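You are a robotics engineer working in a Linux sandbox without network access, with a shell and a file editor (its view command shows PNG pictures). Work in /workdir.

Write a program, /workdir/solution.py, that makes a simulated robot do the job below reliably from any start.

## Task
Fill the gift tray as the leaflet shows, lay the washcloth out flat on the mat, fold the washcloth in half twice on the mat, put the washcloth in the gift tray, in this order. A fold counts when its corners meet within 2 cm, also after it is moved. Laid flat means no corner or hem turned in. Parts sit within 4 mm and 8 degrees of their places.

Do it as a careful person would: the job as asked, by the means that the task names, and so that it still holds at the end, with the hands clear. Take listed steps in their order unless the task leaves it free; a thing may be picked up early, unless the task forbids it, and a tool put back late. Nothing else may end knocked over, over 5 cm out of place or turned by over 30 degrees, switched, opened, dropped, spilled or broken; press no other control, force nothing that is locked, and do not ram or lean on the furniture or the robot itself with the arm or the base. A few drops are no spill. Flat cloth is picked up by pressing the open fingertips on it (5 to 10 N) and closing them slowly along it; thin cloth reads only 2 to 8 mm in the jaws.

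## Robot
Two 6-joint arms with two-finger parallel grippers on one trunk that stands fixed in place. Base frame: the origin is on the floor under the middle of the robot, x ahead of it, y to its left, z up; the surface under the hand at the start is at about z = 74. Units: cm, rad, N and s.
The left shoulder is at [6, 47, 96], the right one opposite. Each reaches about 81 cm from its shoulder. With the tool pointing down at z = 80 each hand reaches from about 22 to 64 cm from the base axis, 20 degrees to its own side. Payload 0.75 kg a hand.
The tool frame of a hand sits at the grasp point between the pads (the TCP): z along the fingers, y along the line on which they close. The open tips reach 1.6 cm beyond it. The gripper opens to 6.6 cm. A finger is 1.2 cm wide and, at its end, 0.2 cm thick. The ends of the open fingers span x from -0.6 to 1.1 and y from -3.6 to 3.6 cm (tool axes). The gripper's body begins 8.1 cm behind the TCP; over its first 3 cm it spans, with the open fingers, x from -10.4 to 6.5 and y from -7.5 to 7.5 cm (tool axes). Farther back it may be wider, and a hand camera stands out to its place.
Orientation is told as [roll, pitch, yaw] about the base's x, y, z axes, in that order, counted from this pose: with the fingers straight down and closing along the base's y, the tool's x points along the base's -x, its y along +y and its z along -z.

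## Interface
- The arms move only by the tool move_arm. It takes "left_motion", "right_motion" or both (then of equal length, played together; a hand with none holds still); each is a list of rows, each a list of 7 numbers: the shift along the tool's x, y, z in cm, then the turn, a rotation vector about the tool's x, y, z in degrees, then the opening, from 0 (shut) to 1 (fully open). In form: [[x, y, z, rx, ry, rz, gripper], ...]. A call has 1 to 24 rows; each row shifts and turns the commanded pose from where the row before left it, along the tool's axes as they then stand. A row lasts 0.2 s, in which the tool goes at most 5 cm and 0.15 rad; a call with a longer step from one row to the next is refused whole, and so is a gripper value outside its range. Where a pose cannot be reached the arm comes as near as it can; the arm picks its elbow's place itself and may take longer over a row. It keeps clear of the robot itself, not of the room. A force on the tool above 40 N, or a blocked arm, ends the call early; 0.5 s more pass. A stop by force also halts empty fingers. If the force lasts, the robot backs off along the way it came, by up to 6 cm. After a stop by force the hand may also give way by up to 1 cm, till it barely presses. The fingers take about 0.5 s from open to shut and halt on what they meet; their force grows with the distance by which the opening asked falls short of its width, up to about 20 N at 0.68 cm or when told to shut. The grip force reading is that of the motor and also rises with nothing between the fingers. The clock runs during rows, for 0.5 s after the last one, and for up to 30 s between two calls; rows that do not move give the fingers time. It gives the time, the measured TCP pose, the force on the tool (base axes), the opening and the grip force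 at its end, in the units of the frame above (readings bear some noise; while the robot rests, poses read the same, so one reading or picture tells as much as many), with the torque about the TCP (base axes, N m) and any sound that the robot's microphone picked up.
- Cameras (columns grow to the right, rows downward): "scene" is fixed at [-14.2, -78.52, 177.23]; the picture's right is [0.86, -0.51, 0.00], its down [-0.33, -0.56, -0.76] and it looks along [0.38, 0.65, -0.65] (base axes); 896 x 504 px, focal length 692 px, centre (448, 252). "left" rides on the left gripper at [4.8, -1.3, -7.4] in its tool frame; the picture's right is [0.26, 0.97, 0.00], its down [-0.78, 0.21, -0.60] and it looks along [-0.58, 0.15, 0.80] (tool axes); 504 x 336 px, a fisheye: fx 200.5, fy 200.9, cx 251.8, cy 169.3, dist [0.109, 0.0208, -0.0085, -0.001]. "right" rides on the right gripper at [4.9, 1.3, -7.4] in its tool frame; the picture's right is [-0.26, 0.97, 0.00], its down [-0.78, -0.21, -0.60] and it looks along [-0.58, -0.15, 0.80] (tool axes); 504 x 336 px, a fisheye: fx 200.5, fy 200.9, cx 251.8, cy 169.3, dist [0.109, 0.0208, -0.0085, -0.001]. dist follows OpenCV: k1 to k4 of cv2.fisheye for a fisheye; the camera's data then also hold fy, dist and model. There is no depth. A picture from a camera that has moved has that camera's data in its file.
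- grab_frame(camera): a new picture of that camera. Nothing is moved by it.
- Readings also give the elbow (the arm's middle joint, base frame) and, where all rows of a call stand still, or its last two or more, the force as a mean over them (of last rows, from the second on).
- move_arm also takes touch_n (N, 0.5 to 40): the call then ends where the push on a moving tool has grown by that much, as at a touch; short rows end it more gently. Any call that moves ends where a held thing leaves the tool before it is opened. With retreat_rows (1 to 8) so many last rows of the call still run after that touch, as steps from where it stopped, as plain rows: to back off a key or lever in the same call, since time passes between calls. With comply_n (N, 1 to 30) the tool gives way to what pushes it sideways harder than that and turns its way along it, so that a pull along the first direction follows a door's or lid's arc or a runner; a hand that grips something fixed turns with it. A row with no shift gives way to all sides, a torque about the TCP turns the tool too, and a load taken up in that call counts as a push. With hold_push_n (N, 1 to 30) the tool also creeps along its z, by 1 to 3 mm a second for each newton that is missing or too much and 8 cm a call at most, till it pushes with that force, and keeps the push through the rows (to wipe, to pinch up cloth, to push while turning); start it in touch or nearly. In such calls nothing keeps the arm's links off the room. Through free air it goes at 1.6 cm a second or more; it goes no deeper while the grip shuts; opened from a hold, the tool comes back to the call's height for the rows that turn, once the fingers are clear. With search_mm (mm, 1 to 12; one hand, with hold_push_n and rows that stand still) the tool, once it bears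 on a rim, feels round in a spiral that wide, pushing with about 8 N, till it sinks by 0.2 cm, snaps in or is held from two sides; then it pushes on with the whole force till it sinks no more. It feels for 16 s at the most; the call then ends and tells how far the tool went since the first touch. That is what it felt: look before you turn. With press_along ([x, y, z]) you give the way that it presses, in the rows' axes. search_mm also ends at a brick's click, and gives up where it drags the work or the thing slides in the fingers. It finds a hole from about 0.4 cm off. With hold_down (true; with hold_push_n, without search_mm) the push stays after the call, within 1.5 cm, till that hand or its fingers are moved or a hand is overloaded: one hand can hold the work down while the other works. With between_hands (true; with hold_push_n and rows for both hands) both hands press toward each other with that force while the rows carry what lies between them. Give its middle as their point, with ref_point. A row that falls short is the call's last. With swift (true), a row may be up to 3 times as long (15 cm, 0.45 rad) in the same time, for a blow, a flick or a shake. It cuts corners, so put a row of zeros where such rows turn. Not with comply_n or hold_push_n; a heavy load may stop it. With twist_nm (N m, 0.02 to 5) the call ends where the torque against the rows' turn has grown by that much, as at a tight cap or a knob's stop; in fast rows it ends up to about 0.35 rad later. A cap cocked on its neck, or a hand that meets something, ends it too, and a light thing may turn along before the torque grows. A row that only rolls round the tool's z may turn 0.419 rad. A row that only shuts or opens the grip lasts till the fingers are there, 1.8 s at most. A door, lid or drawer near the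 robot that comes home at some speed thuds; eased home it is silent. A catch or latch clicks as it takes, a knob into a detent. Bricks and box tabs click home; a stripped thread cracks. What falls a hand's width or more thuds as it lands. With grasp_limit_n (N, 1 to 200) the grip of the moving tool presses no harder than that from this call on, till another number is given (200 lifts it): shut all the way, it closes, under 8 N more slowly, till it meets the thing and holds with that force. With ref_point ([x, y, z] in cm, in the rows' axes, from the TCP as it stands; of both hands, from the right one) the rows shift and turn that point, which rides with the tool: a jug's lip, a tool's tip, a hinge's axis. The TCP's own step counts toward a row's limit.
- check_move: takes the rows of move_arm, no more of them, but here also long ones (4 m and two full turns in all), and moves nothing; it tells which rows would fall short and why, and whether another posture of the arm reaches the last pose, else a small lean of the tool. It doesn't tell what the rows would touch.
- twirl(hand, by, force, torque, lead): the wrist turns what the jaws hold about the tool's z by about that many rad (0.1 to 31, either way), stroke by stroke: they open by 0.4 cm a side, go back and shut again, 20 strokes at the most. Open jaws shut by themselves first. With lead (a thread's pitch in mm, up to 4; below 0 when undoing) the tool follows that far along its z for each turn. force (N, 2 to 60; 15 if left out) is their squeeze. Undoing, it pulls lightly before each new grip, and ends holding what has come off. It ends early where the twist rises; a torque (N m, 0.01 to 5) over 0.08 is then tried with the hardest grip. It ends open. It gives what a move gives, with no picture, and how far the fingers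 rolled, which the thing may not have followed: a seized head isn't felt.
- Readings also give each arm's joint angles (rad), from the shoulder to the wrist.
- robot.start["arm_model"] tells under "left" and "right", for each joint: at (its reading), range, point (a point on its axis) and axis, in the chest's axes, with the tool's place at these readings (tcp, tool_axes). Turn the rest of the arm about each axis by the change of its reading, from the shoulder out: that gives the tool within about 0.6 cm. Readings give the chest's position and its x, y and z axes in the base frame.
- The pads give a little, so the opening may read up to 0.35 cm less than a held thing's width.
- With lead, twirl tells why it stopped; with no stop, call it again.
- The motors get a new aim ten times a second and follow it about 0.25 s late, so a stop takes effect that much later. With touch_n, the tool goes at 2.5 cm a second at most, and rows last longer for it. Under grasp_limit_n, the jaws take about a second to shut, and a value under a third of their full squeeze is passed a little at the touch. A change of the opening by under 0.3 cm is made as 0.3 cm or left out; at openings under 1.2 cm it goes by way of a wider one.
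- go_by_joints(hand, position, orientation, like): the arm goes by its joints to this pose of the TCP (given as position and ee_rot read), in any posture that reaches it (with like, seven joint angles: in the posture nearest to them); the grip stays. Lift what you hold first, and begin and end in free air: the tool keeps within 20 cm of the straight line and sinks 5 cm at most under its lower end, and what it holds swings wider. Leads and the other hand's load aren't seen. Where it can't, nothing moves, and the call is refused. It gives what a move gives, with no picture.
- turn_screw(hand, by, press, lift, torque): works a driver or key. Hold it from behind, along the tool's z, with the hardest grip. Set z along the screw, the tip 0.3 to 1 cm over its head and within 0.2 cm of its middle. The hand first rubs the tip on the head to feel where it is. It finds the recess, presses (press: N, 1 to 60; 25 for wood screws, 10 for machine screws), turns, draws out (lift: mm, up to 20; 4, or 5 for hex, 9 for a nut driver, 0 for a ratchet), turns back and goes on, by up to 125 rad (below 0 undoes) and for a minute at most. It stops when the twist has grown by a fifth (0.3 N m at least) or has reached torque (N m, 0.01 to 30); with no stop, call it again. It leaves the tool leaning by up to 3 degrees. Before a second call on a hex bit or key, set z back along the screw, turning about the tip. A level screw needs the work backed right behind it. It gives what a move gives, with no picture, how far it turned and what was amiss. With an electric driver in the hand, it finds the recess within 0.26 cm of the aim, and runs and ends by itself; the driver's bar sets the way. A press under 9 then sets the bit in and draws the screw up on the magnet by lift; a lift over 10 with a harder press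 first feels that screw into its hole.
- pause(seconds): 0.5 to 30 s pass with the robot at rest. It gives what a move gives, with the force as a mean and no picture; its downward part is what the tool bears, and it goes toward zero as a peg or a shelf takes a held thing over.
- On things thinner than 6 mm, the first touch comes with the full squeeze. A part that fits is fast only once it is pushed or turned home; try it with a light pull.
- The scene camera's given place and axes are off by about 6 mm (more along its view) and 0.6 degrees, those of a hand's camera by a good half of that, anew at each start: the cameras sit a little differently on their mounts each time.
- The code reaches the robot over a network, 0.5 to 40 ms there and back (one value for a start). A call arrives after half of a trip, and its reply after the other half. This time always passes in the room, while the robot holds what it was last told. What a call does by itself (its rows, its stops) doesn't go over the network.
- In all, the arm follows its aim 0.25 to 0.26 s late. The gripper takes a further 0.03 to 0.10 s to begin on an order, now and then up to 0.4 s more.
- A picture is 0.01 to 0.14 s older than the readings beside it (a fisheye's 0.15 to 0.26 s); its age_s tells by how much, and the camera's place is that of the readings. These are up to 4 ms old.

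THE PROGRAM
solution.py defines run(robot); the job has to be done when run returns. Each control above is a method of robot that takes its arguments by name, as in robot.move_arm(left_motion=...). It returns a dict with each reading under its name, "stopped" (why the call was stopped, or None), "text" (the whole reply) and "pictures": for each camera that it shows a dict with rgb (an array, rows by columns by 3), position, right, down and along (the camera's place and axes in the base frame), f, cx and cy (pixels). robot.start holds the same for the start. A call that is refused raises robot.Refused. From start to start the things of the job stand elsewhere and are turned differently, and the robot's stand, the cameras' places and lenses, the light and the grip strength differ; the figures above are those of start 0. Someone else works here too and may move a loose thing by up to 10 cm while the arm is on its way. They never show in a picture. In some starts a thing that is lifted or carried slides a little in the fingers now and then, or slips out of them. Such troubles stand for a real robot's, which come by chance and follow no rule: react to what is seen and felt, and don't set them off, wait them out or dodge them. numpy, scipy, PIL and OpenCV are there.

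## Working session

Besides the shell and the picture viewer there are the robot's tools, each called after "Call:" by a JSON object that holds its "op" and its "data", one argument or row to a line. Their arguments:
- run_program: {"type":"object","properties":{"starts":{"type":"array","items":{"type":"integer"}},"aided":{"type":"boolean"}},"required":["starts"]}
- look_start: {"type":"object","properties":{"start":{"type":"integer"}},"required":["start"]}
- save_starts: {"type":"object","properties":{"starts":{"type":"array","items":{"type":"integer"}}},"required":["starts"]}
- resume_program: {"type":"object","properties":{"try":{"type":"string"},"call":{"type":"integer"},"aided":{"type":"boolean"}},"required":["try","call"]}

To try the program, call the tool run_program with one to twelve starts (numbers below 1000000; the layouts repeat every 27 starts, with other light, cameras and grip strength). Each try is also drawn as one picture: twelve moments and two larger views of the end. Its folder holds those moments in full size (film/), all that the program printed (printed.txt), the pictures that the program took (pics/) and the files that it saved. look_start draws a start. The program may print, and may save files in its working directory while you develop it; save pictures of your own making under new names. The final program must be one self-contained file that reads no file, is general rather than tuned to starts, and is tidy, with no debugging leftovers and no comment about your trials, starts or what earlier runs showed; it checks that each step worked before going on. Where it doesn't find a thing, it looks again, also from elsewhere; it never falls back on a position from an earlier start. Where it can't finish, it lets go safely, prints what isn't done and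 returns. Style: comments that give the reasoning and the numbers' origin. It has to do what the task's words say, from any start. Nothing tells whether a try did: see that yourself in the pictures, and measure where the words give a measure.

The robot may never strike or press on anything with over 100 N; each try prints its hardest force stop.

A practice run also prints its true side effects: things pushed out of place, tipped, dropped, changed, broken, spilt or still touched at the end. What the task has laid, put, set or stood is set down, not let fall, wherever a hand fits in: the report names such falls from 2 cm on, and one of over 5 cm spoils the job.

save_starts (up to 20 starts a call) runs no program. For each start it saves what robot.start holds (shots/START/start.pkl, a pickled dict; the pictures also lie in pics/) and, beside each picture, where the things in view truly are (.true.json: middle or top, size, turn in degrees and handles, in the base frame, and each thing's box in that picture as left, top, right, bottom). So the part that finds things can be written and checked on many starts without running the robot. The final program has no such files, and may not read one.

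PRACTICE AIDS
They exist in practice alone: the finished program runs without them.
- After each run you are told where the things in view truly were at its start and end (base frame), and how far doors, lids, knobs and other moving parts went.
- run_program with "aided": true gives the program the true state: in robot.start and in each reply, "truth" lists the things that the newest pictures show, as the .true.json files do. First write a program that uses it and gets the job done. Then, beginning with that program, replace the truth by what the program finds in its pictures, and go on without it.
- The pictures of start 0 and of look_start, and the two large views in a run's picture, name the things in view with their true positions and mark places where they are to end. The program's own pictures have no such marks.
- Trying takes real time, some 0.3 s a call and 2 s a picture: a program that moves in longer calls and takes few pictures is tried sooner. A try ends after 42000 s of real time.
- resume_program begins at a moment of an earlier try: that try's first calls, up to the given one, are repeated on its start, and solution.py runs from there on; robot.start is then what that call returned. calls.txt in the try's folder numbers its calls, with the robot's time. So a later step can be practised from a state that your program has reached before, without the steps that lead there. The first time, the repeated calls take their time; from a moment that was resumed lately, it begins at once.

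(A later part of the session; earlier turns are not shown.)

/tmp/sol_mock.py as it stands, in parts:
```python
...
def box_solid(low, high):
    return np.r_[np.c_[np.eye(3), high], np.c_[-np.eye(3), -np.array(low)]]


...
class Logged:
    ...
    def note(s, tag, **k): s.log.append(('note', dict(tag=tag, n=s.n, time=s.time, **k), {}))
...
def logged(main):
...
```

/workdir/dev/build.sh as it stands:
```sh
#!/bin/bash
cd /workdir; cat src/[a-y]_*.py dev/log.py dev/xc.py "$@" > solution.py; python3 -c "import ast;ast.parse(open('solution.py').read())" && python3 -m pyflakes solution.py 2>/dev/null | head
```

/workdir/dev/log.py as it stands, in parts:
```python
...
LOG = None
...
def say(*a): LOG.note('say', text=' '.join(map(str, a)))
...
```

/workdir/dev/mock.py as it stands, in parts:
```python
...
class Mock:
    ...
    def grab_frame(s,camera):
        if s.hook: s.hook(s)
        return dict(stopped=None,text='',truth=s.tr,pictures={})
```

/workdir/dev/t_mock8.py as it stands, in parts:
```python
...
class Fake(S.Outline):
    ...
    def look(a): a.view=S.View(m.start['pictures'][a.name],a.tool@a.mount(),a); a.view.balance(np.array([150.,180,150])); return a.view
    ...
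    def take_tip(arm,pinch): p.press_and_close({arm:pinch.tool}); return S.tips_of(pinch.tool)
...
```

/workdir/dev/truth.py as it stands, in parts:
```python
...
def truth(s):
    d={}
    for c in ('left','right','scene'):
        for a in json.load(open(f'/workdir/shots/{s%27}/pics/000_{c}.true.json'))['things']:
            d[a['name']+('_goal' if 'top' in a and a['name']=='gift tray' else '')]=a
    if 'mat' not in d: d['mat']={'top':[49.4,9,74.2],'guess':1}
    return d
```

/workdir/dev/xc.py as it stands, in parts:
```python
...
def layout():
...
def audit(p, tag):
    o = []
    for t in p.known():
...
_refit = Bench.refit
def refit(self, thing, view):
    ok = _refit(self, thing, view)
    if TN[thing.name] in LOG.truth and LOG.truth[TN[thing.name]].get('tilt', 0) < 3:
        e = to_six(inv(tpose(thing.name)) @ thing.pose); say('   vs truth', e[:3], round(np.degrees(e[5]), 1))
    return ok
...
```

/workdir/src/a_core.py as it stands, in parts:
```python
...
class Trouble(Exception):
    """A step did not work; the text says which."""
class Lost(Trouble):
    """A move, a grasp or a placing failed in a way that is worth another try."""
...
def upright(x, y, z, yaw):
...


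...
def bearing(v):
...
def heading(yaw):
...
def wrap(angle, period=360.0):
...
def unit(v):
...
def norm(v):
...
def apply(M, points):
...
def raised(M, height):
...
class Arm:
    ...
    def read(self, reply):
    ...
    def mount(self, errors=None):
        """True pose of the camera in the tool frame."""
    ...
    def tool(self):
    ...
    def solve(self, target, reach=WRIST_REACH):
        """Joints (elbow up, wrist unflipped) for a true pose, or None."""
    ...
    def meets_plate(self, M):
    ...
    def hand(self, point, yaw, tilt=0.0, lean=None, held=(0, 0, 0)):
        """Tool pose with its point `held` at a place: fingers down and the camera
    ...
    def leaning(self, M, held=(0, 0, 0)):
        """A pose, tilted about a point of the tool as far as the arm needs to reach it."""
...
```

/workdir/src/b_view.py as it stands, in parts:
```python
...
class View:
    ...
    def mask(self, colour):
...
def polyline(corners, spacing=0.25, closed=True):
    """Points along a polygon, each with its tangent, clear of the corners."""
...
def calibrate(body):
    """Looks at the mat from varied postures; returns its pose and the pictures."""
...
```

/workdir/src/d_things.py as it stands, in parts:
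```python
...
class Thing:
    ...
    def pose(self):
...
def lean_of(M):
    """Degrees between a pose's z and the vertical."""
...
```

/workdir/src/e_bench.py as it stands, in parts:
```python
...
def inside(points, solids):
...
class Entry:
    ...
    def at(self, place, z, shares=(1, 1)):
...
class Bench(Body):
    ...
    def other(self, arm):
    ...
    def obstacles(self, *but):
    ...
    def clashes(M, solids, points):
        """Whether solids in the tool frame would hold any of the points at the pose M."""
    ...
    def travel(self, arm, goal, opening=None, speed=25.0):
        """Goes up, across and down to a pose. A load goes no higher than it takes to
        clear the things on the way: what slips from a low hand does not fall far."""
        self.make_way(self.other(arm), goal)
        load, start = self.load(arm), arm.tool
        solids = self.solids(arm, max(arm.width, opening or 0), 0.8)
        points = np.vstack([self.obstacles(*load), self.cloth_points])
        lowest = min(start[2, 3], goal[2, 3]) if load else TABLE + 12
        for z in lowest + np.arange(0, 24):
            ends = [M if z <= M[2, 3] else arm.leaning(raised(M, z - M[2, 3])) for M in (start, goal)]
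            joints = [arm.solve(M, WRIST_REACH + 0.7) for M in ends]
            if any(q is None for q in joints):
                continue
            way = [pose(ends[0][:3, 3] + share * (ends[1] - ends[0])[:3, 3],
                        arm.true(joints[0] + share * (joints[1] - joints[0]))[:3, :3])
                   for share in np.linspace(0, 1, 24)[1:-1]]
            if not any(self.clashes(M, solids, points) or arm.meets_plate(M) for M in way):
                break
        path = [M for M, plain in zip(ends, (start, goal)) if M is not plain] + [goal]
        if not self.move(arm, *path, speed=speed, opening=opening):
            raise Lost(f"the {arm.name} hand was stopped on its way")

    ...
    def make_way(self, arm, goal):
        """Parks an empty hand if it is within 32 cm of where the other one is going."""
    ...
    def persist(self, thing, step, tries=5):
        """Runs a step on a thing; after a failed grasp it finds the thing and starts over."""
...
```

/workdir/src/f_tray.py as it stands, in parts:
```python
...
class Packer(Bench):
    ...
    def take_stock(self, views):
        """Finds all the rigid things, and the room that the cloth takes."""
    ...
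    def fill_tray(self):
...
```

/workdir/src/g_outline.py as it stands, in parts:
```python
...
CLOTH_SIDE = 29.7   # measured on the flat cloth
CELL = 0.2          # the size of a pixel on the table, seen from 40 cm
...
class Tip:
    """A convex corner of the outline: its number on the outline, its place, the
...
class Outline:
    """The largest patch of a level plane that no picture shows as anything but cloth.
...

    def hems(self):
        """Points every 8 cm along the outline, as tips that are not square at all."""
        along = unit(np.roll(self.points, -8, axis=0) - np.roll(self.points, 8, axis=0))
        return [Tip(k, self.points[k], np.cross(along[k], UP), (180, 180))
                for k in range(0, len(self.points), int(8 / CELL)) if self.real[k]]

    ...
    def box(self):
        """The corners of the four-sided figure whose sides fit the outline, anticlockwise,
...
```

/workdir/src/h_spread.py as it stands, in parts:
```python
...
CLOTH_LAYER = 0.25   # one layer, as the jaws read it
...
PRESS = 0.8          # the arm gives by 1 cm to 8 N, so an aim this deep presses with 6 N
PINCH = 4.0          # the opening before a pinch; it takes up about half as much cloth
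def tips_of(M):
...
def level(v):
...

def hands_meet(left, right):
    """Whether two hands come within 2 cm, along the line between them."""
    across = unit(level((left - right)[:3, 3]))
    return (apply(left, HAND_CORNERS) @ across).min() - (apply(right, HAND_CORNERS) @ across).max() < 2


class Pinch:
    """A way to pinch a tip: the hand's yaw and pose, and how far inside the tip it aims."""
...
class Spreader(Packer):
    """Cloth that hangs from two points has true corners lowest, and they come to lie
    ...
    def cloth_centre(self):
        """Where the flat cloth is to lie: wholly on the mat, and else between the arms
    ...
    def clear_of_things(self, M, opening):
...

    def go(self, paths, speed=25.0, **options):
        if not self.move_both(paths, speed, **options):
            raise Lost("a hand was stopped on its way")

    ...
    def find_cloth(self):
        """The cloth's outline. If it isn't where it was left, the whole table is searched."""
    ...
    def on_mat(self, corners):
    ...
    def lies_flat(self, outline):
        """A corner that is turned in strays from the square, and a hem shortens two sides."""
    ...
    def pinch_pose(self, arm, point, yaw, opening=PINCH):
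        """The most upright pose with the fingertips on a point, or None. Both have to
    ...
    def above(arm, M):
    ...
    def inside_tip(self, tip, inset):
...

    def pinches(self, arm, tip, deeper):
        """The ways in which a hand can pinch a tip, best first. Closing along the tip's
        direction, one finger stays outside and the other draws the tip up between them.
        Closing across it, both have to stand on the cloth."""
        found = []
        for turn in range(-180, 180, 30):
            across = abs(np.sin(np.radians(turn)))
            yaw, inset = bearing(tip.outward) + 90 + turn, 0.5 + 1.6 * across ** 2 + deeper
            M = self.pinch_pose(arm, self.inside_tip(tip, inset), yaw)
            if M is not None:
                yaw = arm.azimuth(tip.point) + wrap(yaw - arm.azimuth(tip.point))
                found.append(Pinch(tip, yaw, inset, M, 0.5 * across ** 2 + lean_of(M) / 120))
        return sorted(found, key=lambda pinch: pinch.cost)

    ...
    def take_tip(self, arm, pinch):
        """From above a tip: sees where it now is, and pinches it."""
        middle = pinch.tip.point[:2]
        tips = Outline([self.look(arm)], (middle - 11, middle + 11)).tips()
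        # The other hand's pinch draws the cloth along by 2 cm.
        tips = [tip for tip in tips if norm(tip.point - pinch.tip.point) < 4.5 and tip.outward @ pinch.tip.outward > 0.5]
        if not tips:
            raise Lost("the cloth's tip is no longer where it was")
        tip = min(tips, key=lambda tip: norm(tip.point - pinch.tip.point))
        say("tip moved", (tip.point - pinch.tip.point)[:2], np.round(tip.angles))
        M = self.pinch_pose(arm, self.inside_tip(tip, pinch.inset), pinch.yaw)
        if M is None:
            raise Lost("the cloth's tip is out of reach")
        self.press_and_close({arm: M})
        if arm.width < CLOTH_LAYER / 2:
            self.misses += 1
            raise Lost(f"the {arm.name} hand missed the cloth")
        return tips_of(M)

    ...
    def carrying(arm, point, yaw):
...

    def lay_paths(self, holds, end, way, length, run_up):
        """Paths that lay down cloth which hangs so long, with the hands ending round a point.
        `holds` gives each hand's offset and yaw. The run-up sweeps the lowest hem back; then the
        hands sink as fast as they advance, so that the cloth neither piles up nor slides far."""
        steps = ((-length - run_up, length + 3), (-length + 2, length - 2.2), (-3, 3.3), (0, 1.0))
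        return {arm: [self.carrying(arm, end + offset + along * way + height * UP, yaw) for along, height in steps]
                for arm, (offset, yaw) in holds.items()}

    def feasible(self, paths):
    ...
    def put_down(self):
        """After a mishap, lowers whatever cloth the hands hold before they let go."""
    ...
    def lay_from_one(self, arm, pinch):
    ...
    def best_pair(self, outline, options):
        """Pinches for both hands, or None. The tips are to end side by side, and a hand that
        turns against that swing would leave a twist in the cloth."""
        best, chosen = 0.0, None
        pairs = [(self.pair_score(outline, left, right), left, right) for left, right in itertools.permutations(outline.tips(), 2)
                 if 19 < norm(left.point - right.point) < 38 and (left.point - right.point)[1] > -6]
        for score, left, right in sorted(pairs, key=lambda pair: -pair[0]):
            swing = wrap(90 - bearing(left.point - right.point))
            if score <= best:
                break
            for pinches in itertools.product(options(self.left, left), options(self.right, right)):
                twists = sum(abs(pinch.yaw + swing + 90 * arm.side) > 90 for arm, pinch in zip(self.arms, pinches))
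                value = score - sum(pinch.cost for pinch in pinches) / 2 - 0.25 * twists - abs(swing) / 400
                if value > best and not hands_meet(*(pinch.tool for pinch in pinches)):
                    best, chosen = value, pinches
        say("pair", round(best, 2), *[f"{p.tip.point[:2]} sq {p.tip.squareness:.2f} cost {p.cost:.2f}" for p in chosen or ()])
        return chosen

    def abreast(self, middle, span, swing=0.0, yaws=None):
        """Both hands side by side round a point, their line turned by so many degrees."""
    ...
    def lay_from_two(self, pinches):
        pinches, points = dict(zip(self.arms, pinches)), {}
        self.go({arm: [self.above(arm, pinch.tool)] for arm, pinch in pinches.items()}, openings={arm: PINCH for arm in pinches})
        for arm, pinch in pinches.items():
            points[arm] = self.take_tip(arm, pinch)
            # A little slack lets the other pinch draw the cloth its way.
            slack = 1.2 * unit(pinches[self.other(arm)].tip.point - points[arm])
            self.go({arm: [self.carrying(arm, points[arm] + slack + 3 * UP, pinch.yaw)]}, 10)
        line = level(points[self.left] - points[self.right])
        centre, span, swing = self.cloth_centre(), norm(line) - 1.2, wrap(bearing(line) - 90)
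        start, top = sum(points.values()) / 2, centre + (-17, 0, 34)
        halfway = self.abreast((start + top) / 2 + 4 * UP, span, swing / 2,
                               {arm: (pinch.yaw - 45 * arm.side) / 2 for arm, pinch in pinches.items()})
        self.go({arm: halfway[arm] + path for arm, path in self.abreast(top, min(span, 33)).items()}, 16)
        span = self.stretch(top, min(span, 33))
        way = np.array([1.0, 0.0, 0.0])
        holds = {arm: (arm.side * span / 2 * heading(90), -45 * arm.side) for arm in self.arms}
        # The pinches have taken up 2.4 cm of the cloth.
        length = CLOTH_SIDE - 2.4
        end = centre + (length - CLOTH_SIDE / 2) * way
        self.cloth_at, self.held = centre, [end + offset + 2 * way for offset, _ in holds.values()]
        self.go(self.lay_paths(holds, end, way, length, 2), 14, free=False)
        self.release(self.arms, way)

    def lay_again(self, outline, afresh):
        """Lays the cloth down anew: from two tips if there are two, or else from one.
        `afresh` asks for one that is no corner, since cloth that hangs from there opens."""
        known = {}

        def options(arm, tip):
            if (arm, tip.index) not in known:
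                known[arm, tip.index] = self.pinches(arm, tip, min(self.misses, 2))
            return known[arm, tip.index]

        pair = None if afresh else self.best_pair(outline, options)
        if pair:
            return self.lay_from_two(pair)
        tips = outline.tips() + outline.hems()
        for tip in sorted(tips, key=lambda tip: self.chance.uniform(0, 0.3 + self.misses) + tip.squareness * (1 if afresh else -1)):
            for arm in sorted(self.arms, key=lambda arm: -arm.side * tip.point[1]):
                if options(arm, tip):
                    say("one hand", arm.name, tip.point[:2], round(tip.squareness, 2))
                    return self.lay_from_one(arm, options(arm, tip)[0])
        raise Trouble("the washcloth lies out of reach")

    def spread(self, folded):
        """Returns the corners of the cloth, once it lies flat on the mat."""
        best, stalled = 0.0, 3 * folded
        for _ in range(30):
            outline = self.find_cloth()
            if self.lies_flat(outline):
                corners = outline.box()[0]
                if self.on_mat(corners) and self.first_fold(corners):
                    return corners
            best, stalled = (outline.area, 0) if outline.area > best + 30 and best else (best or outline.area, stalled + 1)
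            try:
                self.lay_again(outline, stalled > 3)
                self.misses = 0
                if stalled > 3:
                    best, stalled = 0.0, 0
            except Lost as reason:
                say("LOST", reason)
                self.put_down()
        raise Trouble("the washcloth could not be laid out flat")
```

```bash
cd /workdir; python3 - <<'E'
import re
def sub(f,a,b,n=1):
    s=open(f).read(); assert s.count(a)>=1,(f,a); open(f,'w').write(s.replace(a,b) if n==0 else s.replace(a,b,n))
sub('dev/xc.py','def refit(self, thing, view):\n    ok = _refit(self, thing, view)','def refit(self, thing, view, *a):\n    ok = _refit(self, thing, view, *a)')
sub('src/e_bench.py','''            if not any(self.clashes(M, solids, points) or arm.meets_plate(M) for M in way):
                break
''','''            # Under way the arm sags by up to 1.5 cm more than where it comes to rest.
            sags = [min(1.5, *(norm((M - end)[:2, 3]) / 3 for end in ends)) for M in way]
            if not any(self.clashes(raised(M, -sag), solids, points) or arm.meets_plate(M) for M, sag in zip(way, sags)):
                break
''')
sub('src/g_outline.py','''    def hems(self):
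        """Points every 8 cm along the outline, as tips that are not square at all."""''','''    def hems(self, step):
        """Points at even steps along the outline, as tips that are not square at all."""''')
sub('src/g_outline.py','int(8 / CELL)) if self.real[k]]','int(step / CELL)) if self.real[k]]')
f='src/h_spread.py'
sub(f,'''        middle = pinch.tip.point[:2]
        tips = Outline([self.look(arm)], (middle - 11, middle + 11)).tips()
        # The other hand's pinch draws the cloth along by 2 cm.
        tips = [tip for tip in tips if norm(tip.point - pinch.tip.point) < 4.5 and tip.outward @ pinch.tip.outward > 0.5]
        if not tips:
            raise Lost("the cloth's tip is no longer where it was")
        tip = min(tips, key=lambda tip: norm(tip.point - pinch.tip.point))
        say("tip moved", (tip.point - pinch.tip.point)[:2], np.round(tip.angles))
        M = self.pinch_pose(arm, self.inside_tip(tip, pinch.inset), pinch.yaw)
        if M is None:
            raise Lost("the cloth's tip is out of reach")
        self.press_and_close({arm: M})
''','''        before = pinch.tip
        outline = Outline([self.look(arm)], (before.point[:2] - 11, before.point[:2] + 11))
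        # The other hand's pinch draws the cloth along by up to 4 cm. A mere hem is the last choice.
        found = [(norm(tip.point - before.point) + extra, tip) for extra, tips in ((0, outline.tips()), (3.5, outline.hems(0.6)))
                 for tip in tips if tip.outward @ before.outward > 0.5]
        distance, tip = min(found, key=lambda pair: pair[0], default=(np.inf, None))
        if distance > 5.5:
            raise Lost("the cloth's tip is no longer where it was")
        say("tip moved", (tip.point - before.point)[:2], np.round(tip.angles))
        M = self.pinch_pose(arm, self.inside_tip(tip, pinch.inset), pinch.yaw)
        if M is None:
            options = [option for option in self.pinches(arm, tip) if not self.hands_meet({arm: option.tool})]
            if not options:
                raise Lost("the cloth's tip is out of reach")
            M, pinch.yaw = options[0].tool, options[0].yaw
            self.go({arm: [self.above(arm, M)]})
        self.press_and_close({arm: M})
''')
sub(f,'''def hands_meet(left, right):
    """Whether two hands come within 2 cm, along the line between them."""
    across = unit(level((left - right)[:3, 3]))
    return (apply(left, HAND_CORNERS) @ across).min() - (apply(right, HAND_CORNERS) @ across).max() < 2


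''','')
sub(f,'''    def go(self, paths''','''    def hands_meet(self, tools):
        """Whether the hands come within 2 cm, along the line between them, if one or both go to new poses."""
        left, right = (tools.get(arm, arm.tool) for arm in self.arms)
        across = unit(level((left - right)[:3, 3]))
        return (apply(left, HAND_CORNERS) @ across).min() - (apply(right, HAND_CORNERS) @ across).max() < 2

    def go(self, paths''')
sub(f,'not hands_meet(*(pinch.tool for pinch in pinches))','not self.hands_meet({arm: pinch.tool for arm, pinch in zip(self.arms, pinches)})')
sub(f,'def pinches(self, arm, tip, deeper):','def pinches(self, arm, tip):')
sub(f,'''        Closing across it, both have to stand on the cloth."""''','''        Closing across it, both have to stand on the cloth. After a miss they aim farther in."""''')
sub(f,'across ** 2 + deeper','across ** 2 + min(self.misses, 2)')
sub(f,'self.pinches(arm, tip, min(self.misses, 2))','self.pinches(arm, tip)')
sub(f,'outline.hems()','outline.hems(8)')
sub(f,'''    def lay_paths(self, holds, end, way, length, run_up):
        """Paths that lay down cloth which hangs so long, with the hands ending round a point.
        `holds` gives each hand's offset and yaw. The run-up sweeps the lowest hem back; then the
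        hands sink as fast as they advance, so that the cloth neither piles up nor slides far."""
        steps = ((-length - run_up, length + 3), (-length + 2, length - 2.2), (-3, 3.3), (0, 1.0))
''','''    def lay_paths(self, holds, end, way, length, drag):
        """Paths that lay down cloth which hangs so long, with the hands ending round a point.
        `holds` gives each hand's offset and yaw. The hands advance by `drag` more than they sink,
        most of it while the lowest hem lands, so that it is swept back and not turned under."""
        steps = ((-length - drag, length + 2.5), (2.5 - length - drag / 3, length - 2.5), (-3, 3.2), (0, 1.0))
''')
sub(f,'''        for arm, pinch in pinches.items():
            points[arm] = self.take_tip(arm, pinch)''','''        self.held = [pinch.tip.point for pinch in pinches.values()]
        # The tip that is harder to reach comes first, before it is drawn farther away.
        for arm, pinch in sorted(pinches.items(), key=lambda item: -lean_of(item[1].tool)):
            points[arm] = self.take_tip(arm, pinch)''')
sub(f,'self.lay_paths(holds, end, way, length, 2), 14','self.lay_paths(holds, end, way, length, 5), 14')
sub(f,"centre + (-17, 0, 34)","centre + (-18, 0, 34)")
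s=open(f).read(); i=s.index('    def spread(self, folded):'); open(f,'w').write(s[:i].rstrip()+'\n')
E
cat > src/i_fold.py <<'E'


# ---------------------------------------------------------------------------
# Folding the cloth and putting it into the tray
# ---------------------------------------------------------------------------

AHEAD = np.array([1.0, 0.0, 0.0])


def middles_of(corners):
    return (corners + np.roll(corners, 1, axis=0)) / 2


class Folder(Spreader):
    """A fold is made by pinching the cloth on the fold's line and lifting it, so that
    both halves hang down equally long, and laying it down trailing."""

    def __init__(self, robot):
        super().__init__(robot)
        self.cloth_at, self.held, self.misses = None, [], 0
        self.chance = np.random.default_rng(0)

    def easiest_pinch(self, arm, point, closing, opening=PINCH):
        """Of the two yaws that close along a direction, the one with the more upright pose."""
        azimuth = arm.azimuth(point)
        yaws = sorted((azimuth + wrap(bearing(closing) + turn - azimuth) for turn in (90, -90)), key=lambda yaw: abs(yaw - azimuth))
        found = [(self.pinch_pose(arm, point, yaw, opening), yaw) for yaw in yaws]
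        return min(((M, yaw) for M, yaw in found if M is not None), key=lambda pair: lean_of(pair[0]), default=None)

    def still_there(self, view, corners):
        """Whether a picture shows the cloth's edges within 0.8 cm of a figure's sides."""
        x, y, z, dx, dy, _ = polyline(corners, 1.0).T
        points, outward = np.c_[x, y, z], 0.8 * np.c_[dy, -dx, 0 * z]
        shown = (view.at(view.clear, points + outward) > 0.99) & (view.at(view.clear, points - outward) > 0.99)
        right = view.at(view.mask("cloth"), points - outward) - view.at(view.mask("cloth"), points + outward) > 0.5
        say("still there", shown.sum(), right[shown].mean() if shown.any() else None)
        return shown.any() and right[shown].mean() > 0.6

    def pinch_on(self, targets, corners, opening=PINCH, depth=PRESS):
        self.go({arm: [self.above(arm, M)] for arm, M in targets.items()}, openings={arm: opening for arm in targets})
        if not self.still_there(self.look(next(iter(targets))), corners):
            raise Lost("the washcloth is no longer where it was")
        return self.press_and_close(targets, depth)

    def side_pinches(self, corners):
        """Poses and yaws for pinching both side hems in their middles, or None. The half that
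        comes to lie on top has the shorter way, so they are 0.4 cm nearer to it."""
        middles, plan = middles_of(corners), {}
        for arm in self.arms:
            k = np.argmax(arm.side * middles[:, 1])
            inward = unit(middles[k - 2] - middles[k])
            point = np.r_[(middles[k] + 1.5 * inward - 0.4 * AHEAD)[:2], MAT_TOP + CLOTH_LAYER]
            plan[arm] = self.easiest_pinch(arm, point, np.cross(inward, UP))
        return plan if all(plan.values()) else None

    def take_sides(self, corners):
        """Pinches both side hems; returns the middle, span, swing and yaws of the hold."""
        plan = self.side_pinches(corners)
        self.pinch_on({arm: M for arm, (M, _) in plan.items()}, corners)
        if min(arm.width for arm in self.arms) < CLOTH_LAYER:
            raise Lost("a hand missed the washcloth")
        left, right = (tips_of(M) for M, _ in plan.values())
        return (left + right) / 2, norm(left - right), wrap(bearing(left - right) - 90), {arm: yaw for arm, (_, yaw) in plan.items()}

    def slide(self, corners):
        """Slides the flat cloth to its place; it is stiff enough to be pushed."""
        middle, span, swing, yaws = self.take_sides(corners)
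        self.cloth_at, self.held = self.cloth_centre(), []
        start = self.abreast(middle + 0.7 * UP, span, swing, yaws)
        end = self.abreast(self.cloth_at + 0.9 * UP, span, 0, {arm: yaw - swing for arm, yaw in yaws.items()})
        self.go({arm: start[arm] + end[arm] for arm in self.arms}, 5, free=False)
        self.release(self.arms)

    def spread(self):
        """Returns the corners of the cloth, once it lies flat on the mat."""
        best, stalled, slides = 0.0, 0, 0
        for _ in range(30):
            outline = self.find_cloth()
            corners = outline.box()[0]
            flat = self.lies_flat(outline) and self.side_pinches(corners)
            if flat and self.on_mat(corners):
                return corners
            best, stalled = (outline.area, 0) if outline.area > best + 30 else (best, stalled + 1)
            try:
                slides = slides + 1 if flat and slides < 2 else 0
                if slides:
                    self.slide(corners)
                else:
                    self.lay_again(outline, stalled > 3 and best < 780)
                    self.misses = 0
                    if stalled > 3:
                        best, stalled = 0.0, 0
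            except Lost as reason:
                say("LOST", reason)
                self.put_down()
        raise Trouble("the washcloth could not be laid out flat")

    def fold_once(self, corners):
        middle, span, swing, yaws = self.take_sides(corners)
        length = CLOTH_SIDE / 2 - PINCH / 2
        lifts = [self.abreast(middle + height * UP, span, swing, yaws) for height in (3, length + 3)]
        self.go({arm: lifts[0][arm] + lifts[1][arm] for arm in self.arms}, 12, free=False)
        say("lifted", self.left.width, self.right.width)
        # The strip ends as near as the mat allows, where one hand reaches its middle from above.
        end = np.array([max(43.5, self.mat[0, 3] - 3), *self.cloth_centre()[1:]])
        holds = {arm: (arm.side * span / 2 * heading(90), yaws[arm] - swing) for arm in self.arms}
        self.cloth_at = end - 6 * AHEAD
        self.go(self.lay_paths(holds, end, AHEAD, length, 7), 12, free=False)
        self.release(self.arms, AHEAD)

    def fold_again(self, corners, opening=5.0, depth=1.0, drag=14, aside=0.0):
        middles = middles_of(corners)
        k = np.argmin(middles[:, 1])
        along = unit(middles[k] - middles[k - 2])
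        point = np.r_[(corners.mean(0) + aside * AHEAD)[:2], MAT_TOP + 2 * CLOTH_LAYER]
        length, way, points, choices = CLOTH_SIDE / 2 - opening / 2, heading(-90), self.obstacles(), []
        for arm in self.arms:
            plan = self.easiest_pinch(arm, point, along, opening)
            for beside in range(-15, 4, 2) if plan else ():
                end = np.array([point[0], self.mat[1, 3] + beside, MAT_TOP + 0.4])
                paths = self.lay_paths({arm: (0, plan[1] + wrap(-90 - bearing(along)))}, end, way, length, drag)
                # The right hand is to take it from there, and it must not sweep over anything.
                swept = inside(points - end, [box_solid((-9, -3, -9), (9, length + drag + 2, 20))]).any()
                if self.feasible(paths) and self.easiest_pinch(self.right, end, way, FULL_OPEN) and not swept:
                    leans = [lean_of(M) for M in [plan[0]] + paths[arm]]
                    choices.append((np.dot(leans, (2, 0.2, 0.2, 1, 1)) + abs(beside + 8) / 4, len(choices), arm, plan, paths, end))
        if not choices:
            raise Lost("the middle of the folded washcloth is out of reach")
        _, _, arm, (M, yaw), paths, end = min(choices)
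        self.make_way(self.other(arm), pose((0, -arm.side * 30, 0)))
        self.pinch_on({arm: M}, corners, opening, depth)
        if arm.width < 2.5 * CLOTH_LAYER:
            raise Lost("the pinch did not take both layers")
        self.go({arm: [self.carrying(arm, point + height * UP, yaw) for height in (3, length + 3)]}, 12)
        self.cloth_at = end - 6 * way
        self.lay(paths)
        self.release([arm], way)

    def lay(self, paths):
        self.go(paths, 12)
E
cat > dev/e9.py <<'E'
# ---- fold 2 and carry experiments ----
RIGID = {0, 3}
LIMIT = 740
# inset, opening, depth, tilt
PLAN = {1: ('mid', [(3, 5, 1.2, 0), (2, 4, 1.2, 0)], (5, 1.0, 14, 0)), 5: ('mid', [(0.3, 4.0, 0.4, 36), (0.8, 4.4, 0.4, 34)], (5, 1.0, 14, -2)),
        7: ('mid', [(0.2, 4.6, 0.5, 25), (0.2, 5.6, 0.5, 22)], (6.4, 1.0, 14, 0)), 8: ('corner', [(3.0, 5, 1.2, 0), (3.5, 6.4, 1.2, 0)], (5, 1.0, 14, 2)),
        12: ('mid', [(0, 5, 0.7, 14), (2.5, 6.4, 1.4, 0)], (4, 1.0, 14, 0)), 14: ('corner', [(0.8, 5, 0.5, 24), (1.0, 4.2, 0.4, 34)], (5, 1.0, 10, 0)),
        22: ('mid', [(2.5, 5, 1.2, 0), (0.3, 5, 0.5, 28)], (6.4, 1.6, 14, 0)), 0: ('mid', [(3, 5, 1.2, 0)], (5, 1.0, 14, 0)), 3: ('mid', [(2.5, 5, 1.2, 0)], (5, 1.0, 14, 0))}
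class TimeUp(Exception): pass
def cloth_truth():
    w = LOG.truth['washcloth']; return apply(G, w['own_corners']), w['lies_open']
def report(tag, **k):
    C, o = cloth_truth(); say('TRUTH', tag, o, C.round(1).tolist()); LOG.note('state', name=tag, C=C, **k); return C
def gaps(C): return np.sort(cdist(C[:, :2], C[:, :2])[np.triu_indices(4, 1)]).round(2)
_see = Spreader.see_cloth
def see_cloth(self):
    if LOG.time > LIMIT: raise TimeUp()
    n = LOG.n; o = _see(self); LOG.note('outline', first=n, points=o.points, real=o.real, truth=cloth_truth()); report('seen'); return o
Spreader.see_cloth = see_cloth
_pc = Spreader.press_and_close
def press_and_close(self, targets, depth=PRESS):
    r = _pc(self, targets, depth); report('pinched', tips={a.name: tips_of(a.tool) for a in targets}, w=[a.width for a in targets]); return r
Spreader.press_and_close = press_and_close
_rel = Spreader.release
def release(self, arms, way=np.zeros(3)):
    report('before release', tips={a.name: tips_of(a.tool) for a in arms}, w=[a.width for a in arms]); _rel(self, arms, way); report('released')
Spreader.release = release
def lay(self, paths):
    (arm, path), = paths.items()
    for k, part in enumerate((path[:-3], path[-3:-2], path[-2:])):
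        self.go({arm: part}, 12)
        if k < 2: report('lay%d' % k, tip=tips_of(arm.tool), R=arm.tool[:3, :3])
        if k == 0 and self.other(arm).tool[2, 3] > 90: LOG.grab_frame(camera='scene')
Folder.lay = lay
def above_view(p, arm, point, distance, yaws):
    for yaw in yaws:
        for tilt in (0, 10, 20):
            M = arm.hand(point, yaw, tilt); M[:3, 3] = point + UP * distance - M[:3, :3] @ arm.mount()[:3, 3]
            if arm.can(M) and p.clear_of_things(M, 6.6): p.make_way(p.other(arm), M); p.go({arm: [M]}, openings={arm: FULL_OPEN}); return [p.look(arm)]
    return []
def packet(p, tag, side_views=False, floor=MAT_TOP, **k):
    arm = p.right; c = np.r_[p.cloth_at[:2], floor + 1.0]
    views = above_view(p, arm, c + (-2, 0, 0), 27, (0,)) + above_view(p, arm, c + (0, -2, 0), 27, (90,))
    o = Outline(views, (c[:2] - 16, c[:2] + 16), floor + 1.1); corners, stray = o.box()
    C = report(tag, corners=corners, stray=stray, points=o.points, **k); say(tag.upper(), 'gaps', gaps(C), 'sides', norm(corners - np.roll(corners, 1, 0)), 'stray', round(stray, 2), 'real', round(o.real.mean(), 2))
    j = np.argmin(norm(corners - C.mean(0))); out = bearing(corners[j] - corners[j - 2])
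    if side_views:
        above_view(p, arm, corners[j], 14, sorted((out + 180, out + 90, out - 90, out), key=lambda y: abs(wrap(y - 30))))
        for turn in (180, 90, -90):
            for a in (p.right, p.left):
                M = a.hand(corners[j], out + turn, 45, out + turn); M[:3, 3] = corners[j] - M[:3, :3] @ ((0, 0, 16) + a.mount()[:3, 3])
                if a.can(M, raised(M, 5)) and p.clear_of_things(M, 6.6) and abs(a.solve(M)[5]) < 2:
                    p.make_way(p.other(a), M); p.go({a: [raised(M, 5), M]}, openings={a: FULL_OPEN}); p.look(a); p.go({a: [raised(M, 5)]}); break
    p.cloth_at = corners.mean(0)
    return corners, j, C
def spine_pose(p, arm, edge, outward, var, floor):
    inset, opening, depth, tilt = var; point = np.r_[(edge - inset * outward)[:2], floor + (0.1 if tilt else 1.0)]
    if not tilt: return p.easiest_pinch(arm, point, outward, opening)
    az = arm.azimuth(point)
    for yaw in sorted((az + wrap(bearing(outward) + t - az) for t in (90, -90)), key=lambda y: abs(y - az)):
        side = -np.sign(arm.hand(point, yaw, tilt, bearing(-outward))[2, 1])
        M = arm.hand(point, yaw, tilt, bearing(-outward), TIPS + (0, side * opening / 2, 0))
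        if arm.can(raised(M, -depth), p.above(arm, M)) and p.clear_of_things(M, opening): return M, yaw
def carry(p, corners, edge, outward, var, length, ends, flip, floor=MAT_TOP, drag=9, clear=0):
    arm = p.right; plan = spine_pose(p, arm, edge, outward, var, floor); choices = []
    if plan is None: raise Lost('no spine pose')
    for end, way in ends:
        for turn in (0, 180):
            paths = p.lay_paths({arm: (0, plan[1] + bearing(way) - bearing(outward) + turn)}, end, way, length, drag)
            if clear: paths[arm].insert(0, arm.leaning(raised(paths[arm][0], clear), TIPS))
            if p.feasible(paths):
                rolls = [arm.solve(M)[5] for M in paths[arm]]
                choices.append((sum(map(lean_of, paths[arm][-2:])) / 20 + np.abs(rolls).max() + 2 * np.ptp(rolls) + 5 * (flip is not None and (turn > 0) != flip), len(choices), paths, way, end, turn))
    if not choices: raise Lost('no lay')
    _, _, paths, way, end, turn = min(choices)
    p.make_way(p.left, pose(edge))
    p.go({arm: [p.above(arm, plan[0])]}, openings={arm: var[1]}); p.press_and_close({arm: plan[0]}, var[2]); w = arm.width
    if arm.width < 0.8: raise Lost('thin pinch')
    point = tips_of(plan[0])
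    p.go({arm: [p.carrying(arm, point - back * outward + height * UP, plan[1]) for back, height in ((0, 2), (4, 9), (9, length + 3 + clear))]}, 12)
    p.cloth_at = end - (length / 2 - 1) * way
    p.lay(paths); p.release([arm], way)
    return way, turn, w
def unfold(p, corners, j):
    out = unit(corners[j] - corners[j - 2]); tip = Tip(0, corners[j], out, (90, 90))
    p.inside_tip = lambda tip, inset: Spreader.inside_tip(p, tip, inset + 0.7) + 1.2 * UP
    try:
        for arm in (p.right, p.left):
            options = p.pinches(arm, tip)
            if options: say('UNFOLD'); p.lay_from_one(arm, options[0]); break
    finally: del p.inside_tip
def cloth_main(p, lay):
    kind, variants, fold = PLAN[lay]; count = 0
    while True:
        corners = p.spread(); report('FLAT')
        try:
            p.fold_once(corners)
            o = p.find_cloth(); corners, stray = o.box(); C = report('fold1', corners=corners, stray=stray); say('FOLD1 gaps', gaps(C)[:2], 'sides', norm(corners - np.roll(corners, 1, 0)), 'stray', stray)
            if gaps(C)[1] > 4: continue
            for more in (0, 0.6, 1.0):
                try:
                    say('TEST fold2', fold, more); p.fold_again(corners, fold[0], fold[1] + more, fold[2], fold[3]); break
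                except Lost as e:
                    say('LOST', e); p.put_down(); corners, stray = p.find_cloth().box()
            else: continue
            corners, j, C = packet(p, 'fold2', True, var=fold); way = heading(-90); floor = MAT_TOP; fails = 0
            for n in range(7):
                if gaps(C)[-1] > 4.5 or fails > 2: break
                if LOG.time > LIMIT + 40: return
                var = variants[count % len(variants)]; count += 1
                if kind == 'mid':
                    m = middles_of(corners); k = np.argmax(m @ way); edge, outward, length = m[k], unit(m[k] - m[k - 2]), 13.4
                else:
                    edge, outward, length = corners[j - 2], unit(corners[j - 2] - corners[j]), 19.0
                order = np.argsort(C[:, 2]); d = -(C[order[2:]] - C[order[:2]]).mean(0) @ outward
                say('TEST carry', var, 'top longer', round(d, 2))
                try:
                    if lay in RIGID and n < 3:
                        place = p.things[TRAY].pose @ pose(CLOTH_PLACE)
                        ends = [(place[:3, 3] + 6.5 * w + 0.7 * UP, w) for w in (place[:3, 0], -place[:3, 0])]
                        way, turn, w = carry(p, corners, edge, outward, var, length, ends, None, floor, 5, 8); floor = place[2, 3]
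                    else:
                        ways = [heading(-90)] if kind == 'mid' else [heading(-45), heading(-135)]
                        ends = [(np.array([x, y, MAT_TOP + 0.7]) + (length / 2 - 1) * w, w) for w in ways for x, y in ((max(38, p.mat[0, 3] - 9), p.mat[1, 3] - 9),)]
                        way, turn, w = carry(p, corners, edge, outward, var, length, ends, bool(d < -0.2), floor, 9 if kind == 'mid' else 6, 8 * (floor > MAT_TOP)); floor = MAT_TOP
                    corners, j, C = packet(p, 'carry', n in (0, 3), floor, var=var, turn=turn, w=w, way=way, outward=outward); fails = 0
                except Lost as e:
                    say('LOST', e); w = p.right.width; p.put_down(); fails += 1
                    corners, j, C = packet(p, 'miss', False, floor, var=var, w=w, outward=outward)
            unfold(p, corners, j)
        except Lost as e:
            say('LOST', e); p.put_down()
def main(robot):
    global G, LIMIT
    p = Folder(robot); p.mat, views = calibrate(p); lay = layout()
    LOG.note('cal', mat=p.mat, errors={a.name: a.errors for a in p.arms}, mounts={a.name: a.mounts for a in p.arms})
    G = p.mat @ inv(upright(*LOG.truth['mat']['top'], 0))
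    p.take_stock(views); audit(p, 'stock')
    if lay in RIGID:
        p.fill_tray(); audit(p, 'end'); LIMIT += 0.45 * LOG.time
    else: p.persist(p.things[TRAY], p.clear_mat)
    p.cloth_at = p.cloth_points.mean(0); p.cloth_points = np.zeros((0, 3))
    try: cloth_main(p, lay)
    except TimeUp: pass
run = logged(main)
E
bash dev/build.sh dev/e9.py; cat dev/t_mock8.py dev/mock.py
```

```text
"""Kinematic mock of the cloth steps with the tray filled: reach and clashes on all layouts."""
import sys,os,time; sys.path.insert(0,'/workdir/dev'); sys.path.insert(0,'/workdir'); os.chdir('/tmp')
import solution as S, numpy as np, traceback, cv2
from mock import Mock
class Fake(S.Outline):
    def __init__(s,poly):
        P=np.c_[poly,np.full(len(poly),74.45)]; P=np.r_[P,P[:1]]; L=np.r_[0,np.cumsum(S.norm(np.diff(P,axis=0)))]; m=np.arange(0,L[-1],S.CELL)
        s.points=S.gaussian_filter1d(np.array([np.interp(m,L,a) for a in P.T]).T,1.2,axis=0,mode='wrap'); s.real=np.ones(len(m),bool); s.middle=s.points.mean(0); s.area=cv2.contourArea(np.float32(poly))
def rect(c,a,b,yaw=0): return S.apply(S.upright(c[0],c[1],74.45,yaw),S.rectangle(0,0,a,b,0))
for n in [int(a) for a in sys.argv[1:]] or range(27):
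    m=Mock(S,n); S.LOG=S.Logged(m); S.G=np.eye(4); p=S.Folder(S.LOG); p.mat=S.upright(*S.LOG.truth['mat']['top'],0)
    for a in p.arms: a.lag={1:np.zeros(6),-1:np.zeros(6)}; a.lose_aim()
    T=p.things; T[S.TRAY].settle(S.tpose('tray'),None); 'card rest' in S.LOG.truth and T[S.REST].settle(S.tpose('card rest'),None)
    sh=p.tray_shift(); T[S.TRAY].settle(S.shifted(T[S.TRAY].pose,sh),None); T[S.INSERT].settle(T[S.TRAY].pose@S.BAY,T[S.TRAY])
    for g in S.GIFTS+(S.CARD,): T[g].settle(T[S.INSERT].pose@S.SEATS[g],T[S.INSERT])
    m.held={'left':1.0,'right':1.0}; ev=[f'mat {p.mat[0,3]:.0f},{p.mat[1,3]:.0f} shift {sh[0]:.0f},{sh[1]:.0f}']; t0=time.process_time()
    def look(a): a.view=S.View(m.start['pictures'][a.name],a.tool@a.mount(),a); a.view.balance(np.array([150.,180,150])); return a.view
    p.look=look; p.still_there=lambda *a:True
    def take_tip(arm,pinch): p.press_and_close({arm:pinch.tool}); return S.tips_of(pinch.tool)
    p.take_tip=take_tip; sp=p.span; p.span=lambda:min(sp(),26.6)
    mb=p.move_both
    def move_both(paths,*a,**k):
        for arm,path in paths.items():
            for M in path:
                if p.clashes(M,S.hand_solids(3,0.2),p.obstacles()): ev.append(f'CLASH{arm.name[0]}{M[:3,3].round()}')
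        r=mb(paths,*a,**k)
        if S.hands_meet(p.left.tool,p.right.tool) and abs(p.left.tool[2,3]-p.right.tool[2,3])<15: ev.append('MEET')
        return r
    p.move_both=move_both
    def step(name,f):
        t=m.t
        try: f(); ev.append(f'{name} {m.t-t:.0f}s')
        except Exception as e: ev.append(f'{name} EXC '+(repr(e) if isinstance(e,S.Trouble) else traceback.format_exc()[-500:]))
    w=S.LOG.truth['washcloth']['centre']; p.cloth_at=np.array(w); c=p.cloth_centre()
    step('see',lambda:S._see(p)); step('heap',lambda:p.lay_again(Fake(rect(w,13,13,20)[:,:2]),False)); ev.append(f'>{p.cloth_at[:2].round()}')
    k=p.cloth_at; way=S.unit(S.level(p.held[0]-k)); v=np.cross(S.UP,way)
    step('see',lambda:S._see(p)); step('kite',lambda:p.lay_again(Fake(np.array([k+20*way,k-4*way+8*v,k-20*way,k-5*way-12*v])[:,:2]),False))
    step('see',lambda:S._see(p)); step('square',lambda:p.lay_again(Fake(rect(c,29.7,29.7,2)[:,:2]),False))
    step('fold1',lambda:p.fold_once(rect(c,29.7,29.7,3))); step('see',lambda:S._see(p))
    step('fold2',lambda:p.fold_again(rect(p.cloth_at,15.3,29.7,-2))); ev.append(f'>{p.cloth_at[:2].round()}')
    step('tray',lambda:p.put_in_tray(rect(p.cloth_at,15.3,15.3,2),T[S.TRAY].pose@S.pose(S.CLOTH_PLACE)))
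    print(n,' | '.join(ev),'cpu',round(time.process_time()-t0),[e[1]['text'][:9] for e in S.LOG.log if e[0]=='note' and e[1].get('text','')[:4] in('pair','one ')],flush=True)
"""Kinematics-only stand-in for the robot: catches exceptions and reach problems offline."""
import sys; sys.path.insert(0,'/workdir/dev')
import numpy as np
from mont import load; from truth import truth
from scipy.spatial.transform import Rotation as Rot
class Mock:
    class Refused(Exception): pass
    def __init__(s,S,n):
        s.S=S; s.start=dict(load(n%27)); t=truth(n); s.tr=[dict(a,name=k.replace('_goal','')) for k,a in t.items()]; s.start['truth']=s.tr
        s.arms={h:S.Arm(h,s.start) for h in ('left','right')}; s.cmd={h:a.nominal(a.q) for h,a in s.arms.items()}; s.t=0; s.w={h:6.6 for h in s.arms}; s.hook=None; s.held={}
    def reply(s):
        r=dict(stopped=None,text='',time=s.t,truth=s.tr,pictures={})
        for h,a in s.arms.items():
            M=a.nominal(a.q); r[h+'_position']=M[:3,3].tolist(); r[h+'_ee_rot']=Rot.from_matrix(M[:3,:3]@s.S.DOWN_AXES).as_euler('xyz').tolist()
            r[h+'_joint angles']=np.insert(a.q,2,0).tolist(); r[h+'_contact_force']=[0,0,0]; r[h+'_gripper_width']=max(s.w[h],s.held.get(h,0.4)); r[h+'_gripper_force']=10
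        return r
    def move_arm(s,left_motion=None,right_motion=None,**k):
        for h,rows in (('left',left_motion),('right',right_motion)):
            if rows is None: continue
            assert 1<=len(rows)<=24; a=s.arms[h]; n=len(rows)
            for r in rows:
                assert np.linalg.norm(r[:3])<=5 and np.linalg.norm(np.radians(r[3:6]))<=0.15 or np.allclose(r[3:5],0),r
                s.cmd[h]=s.cmd[h]@s.S.from_six(np.r_[r[:3],np.radians(r[3:6])]); a.q=a.invert(s.cmd[h],a.q); s.w[h]=r[6]*6.6
                e=np.linalg.norm(s.S.to_six(s.S.inv(a.nominal(a.q))@s.cmd[h]))
                if e>0.1 or (a.q<a.range[:,0]).any() or (a.q>a.range[:,1]).any() or abs(a.q[3])>1.5 or a.q[4]<0.12: print('   !!',h,s.cmd[h][:3,3].round(),'e',round(e,2),a.q.round(2))
        s.t+=0.2*n+0.5; return s.reply()
    def pause(s,seconds): s.t+=seconds+0.5; return s.reply()
    def grab_frame(s,camera):
        if s.hook: s.hook(s)
        return dict(stopped=None,text='',truth=s.tr,pictures={})
```

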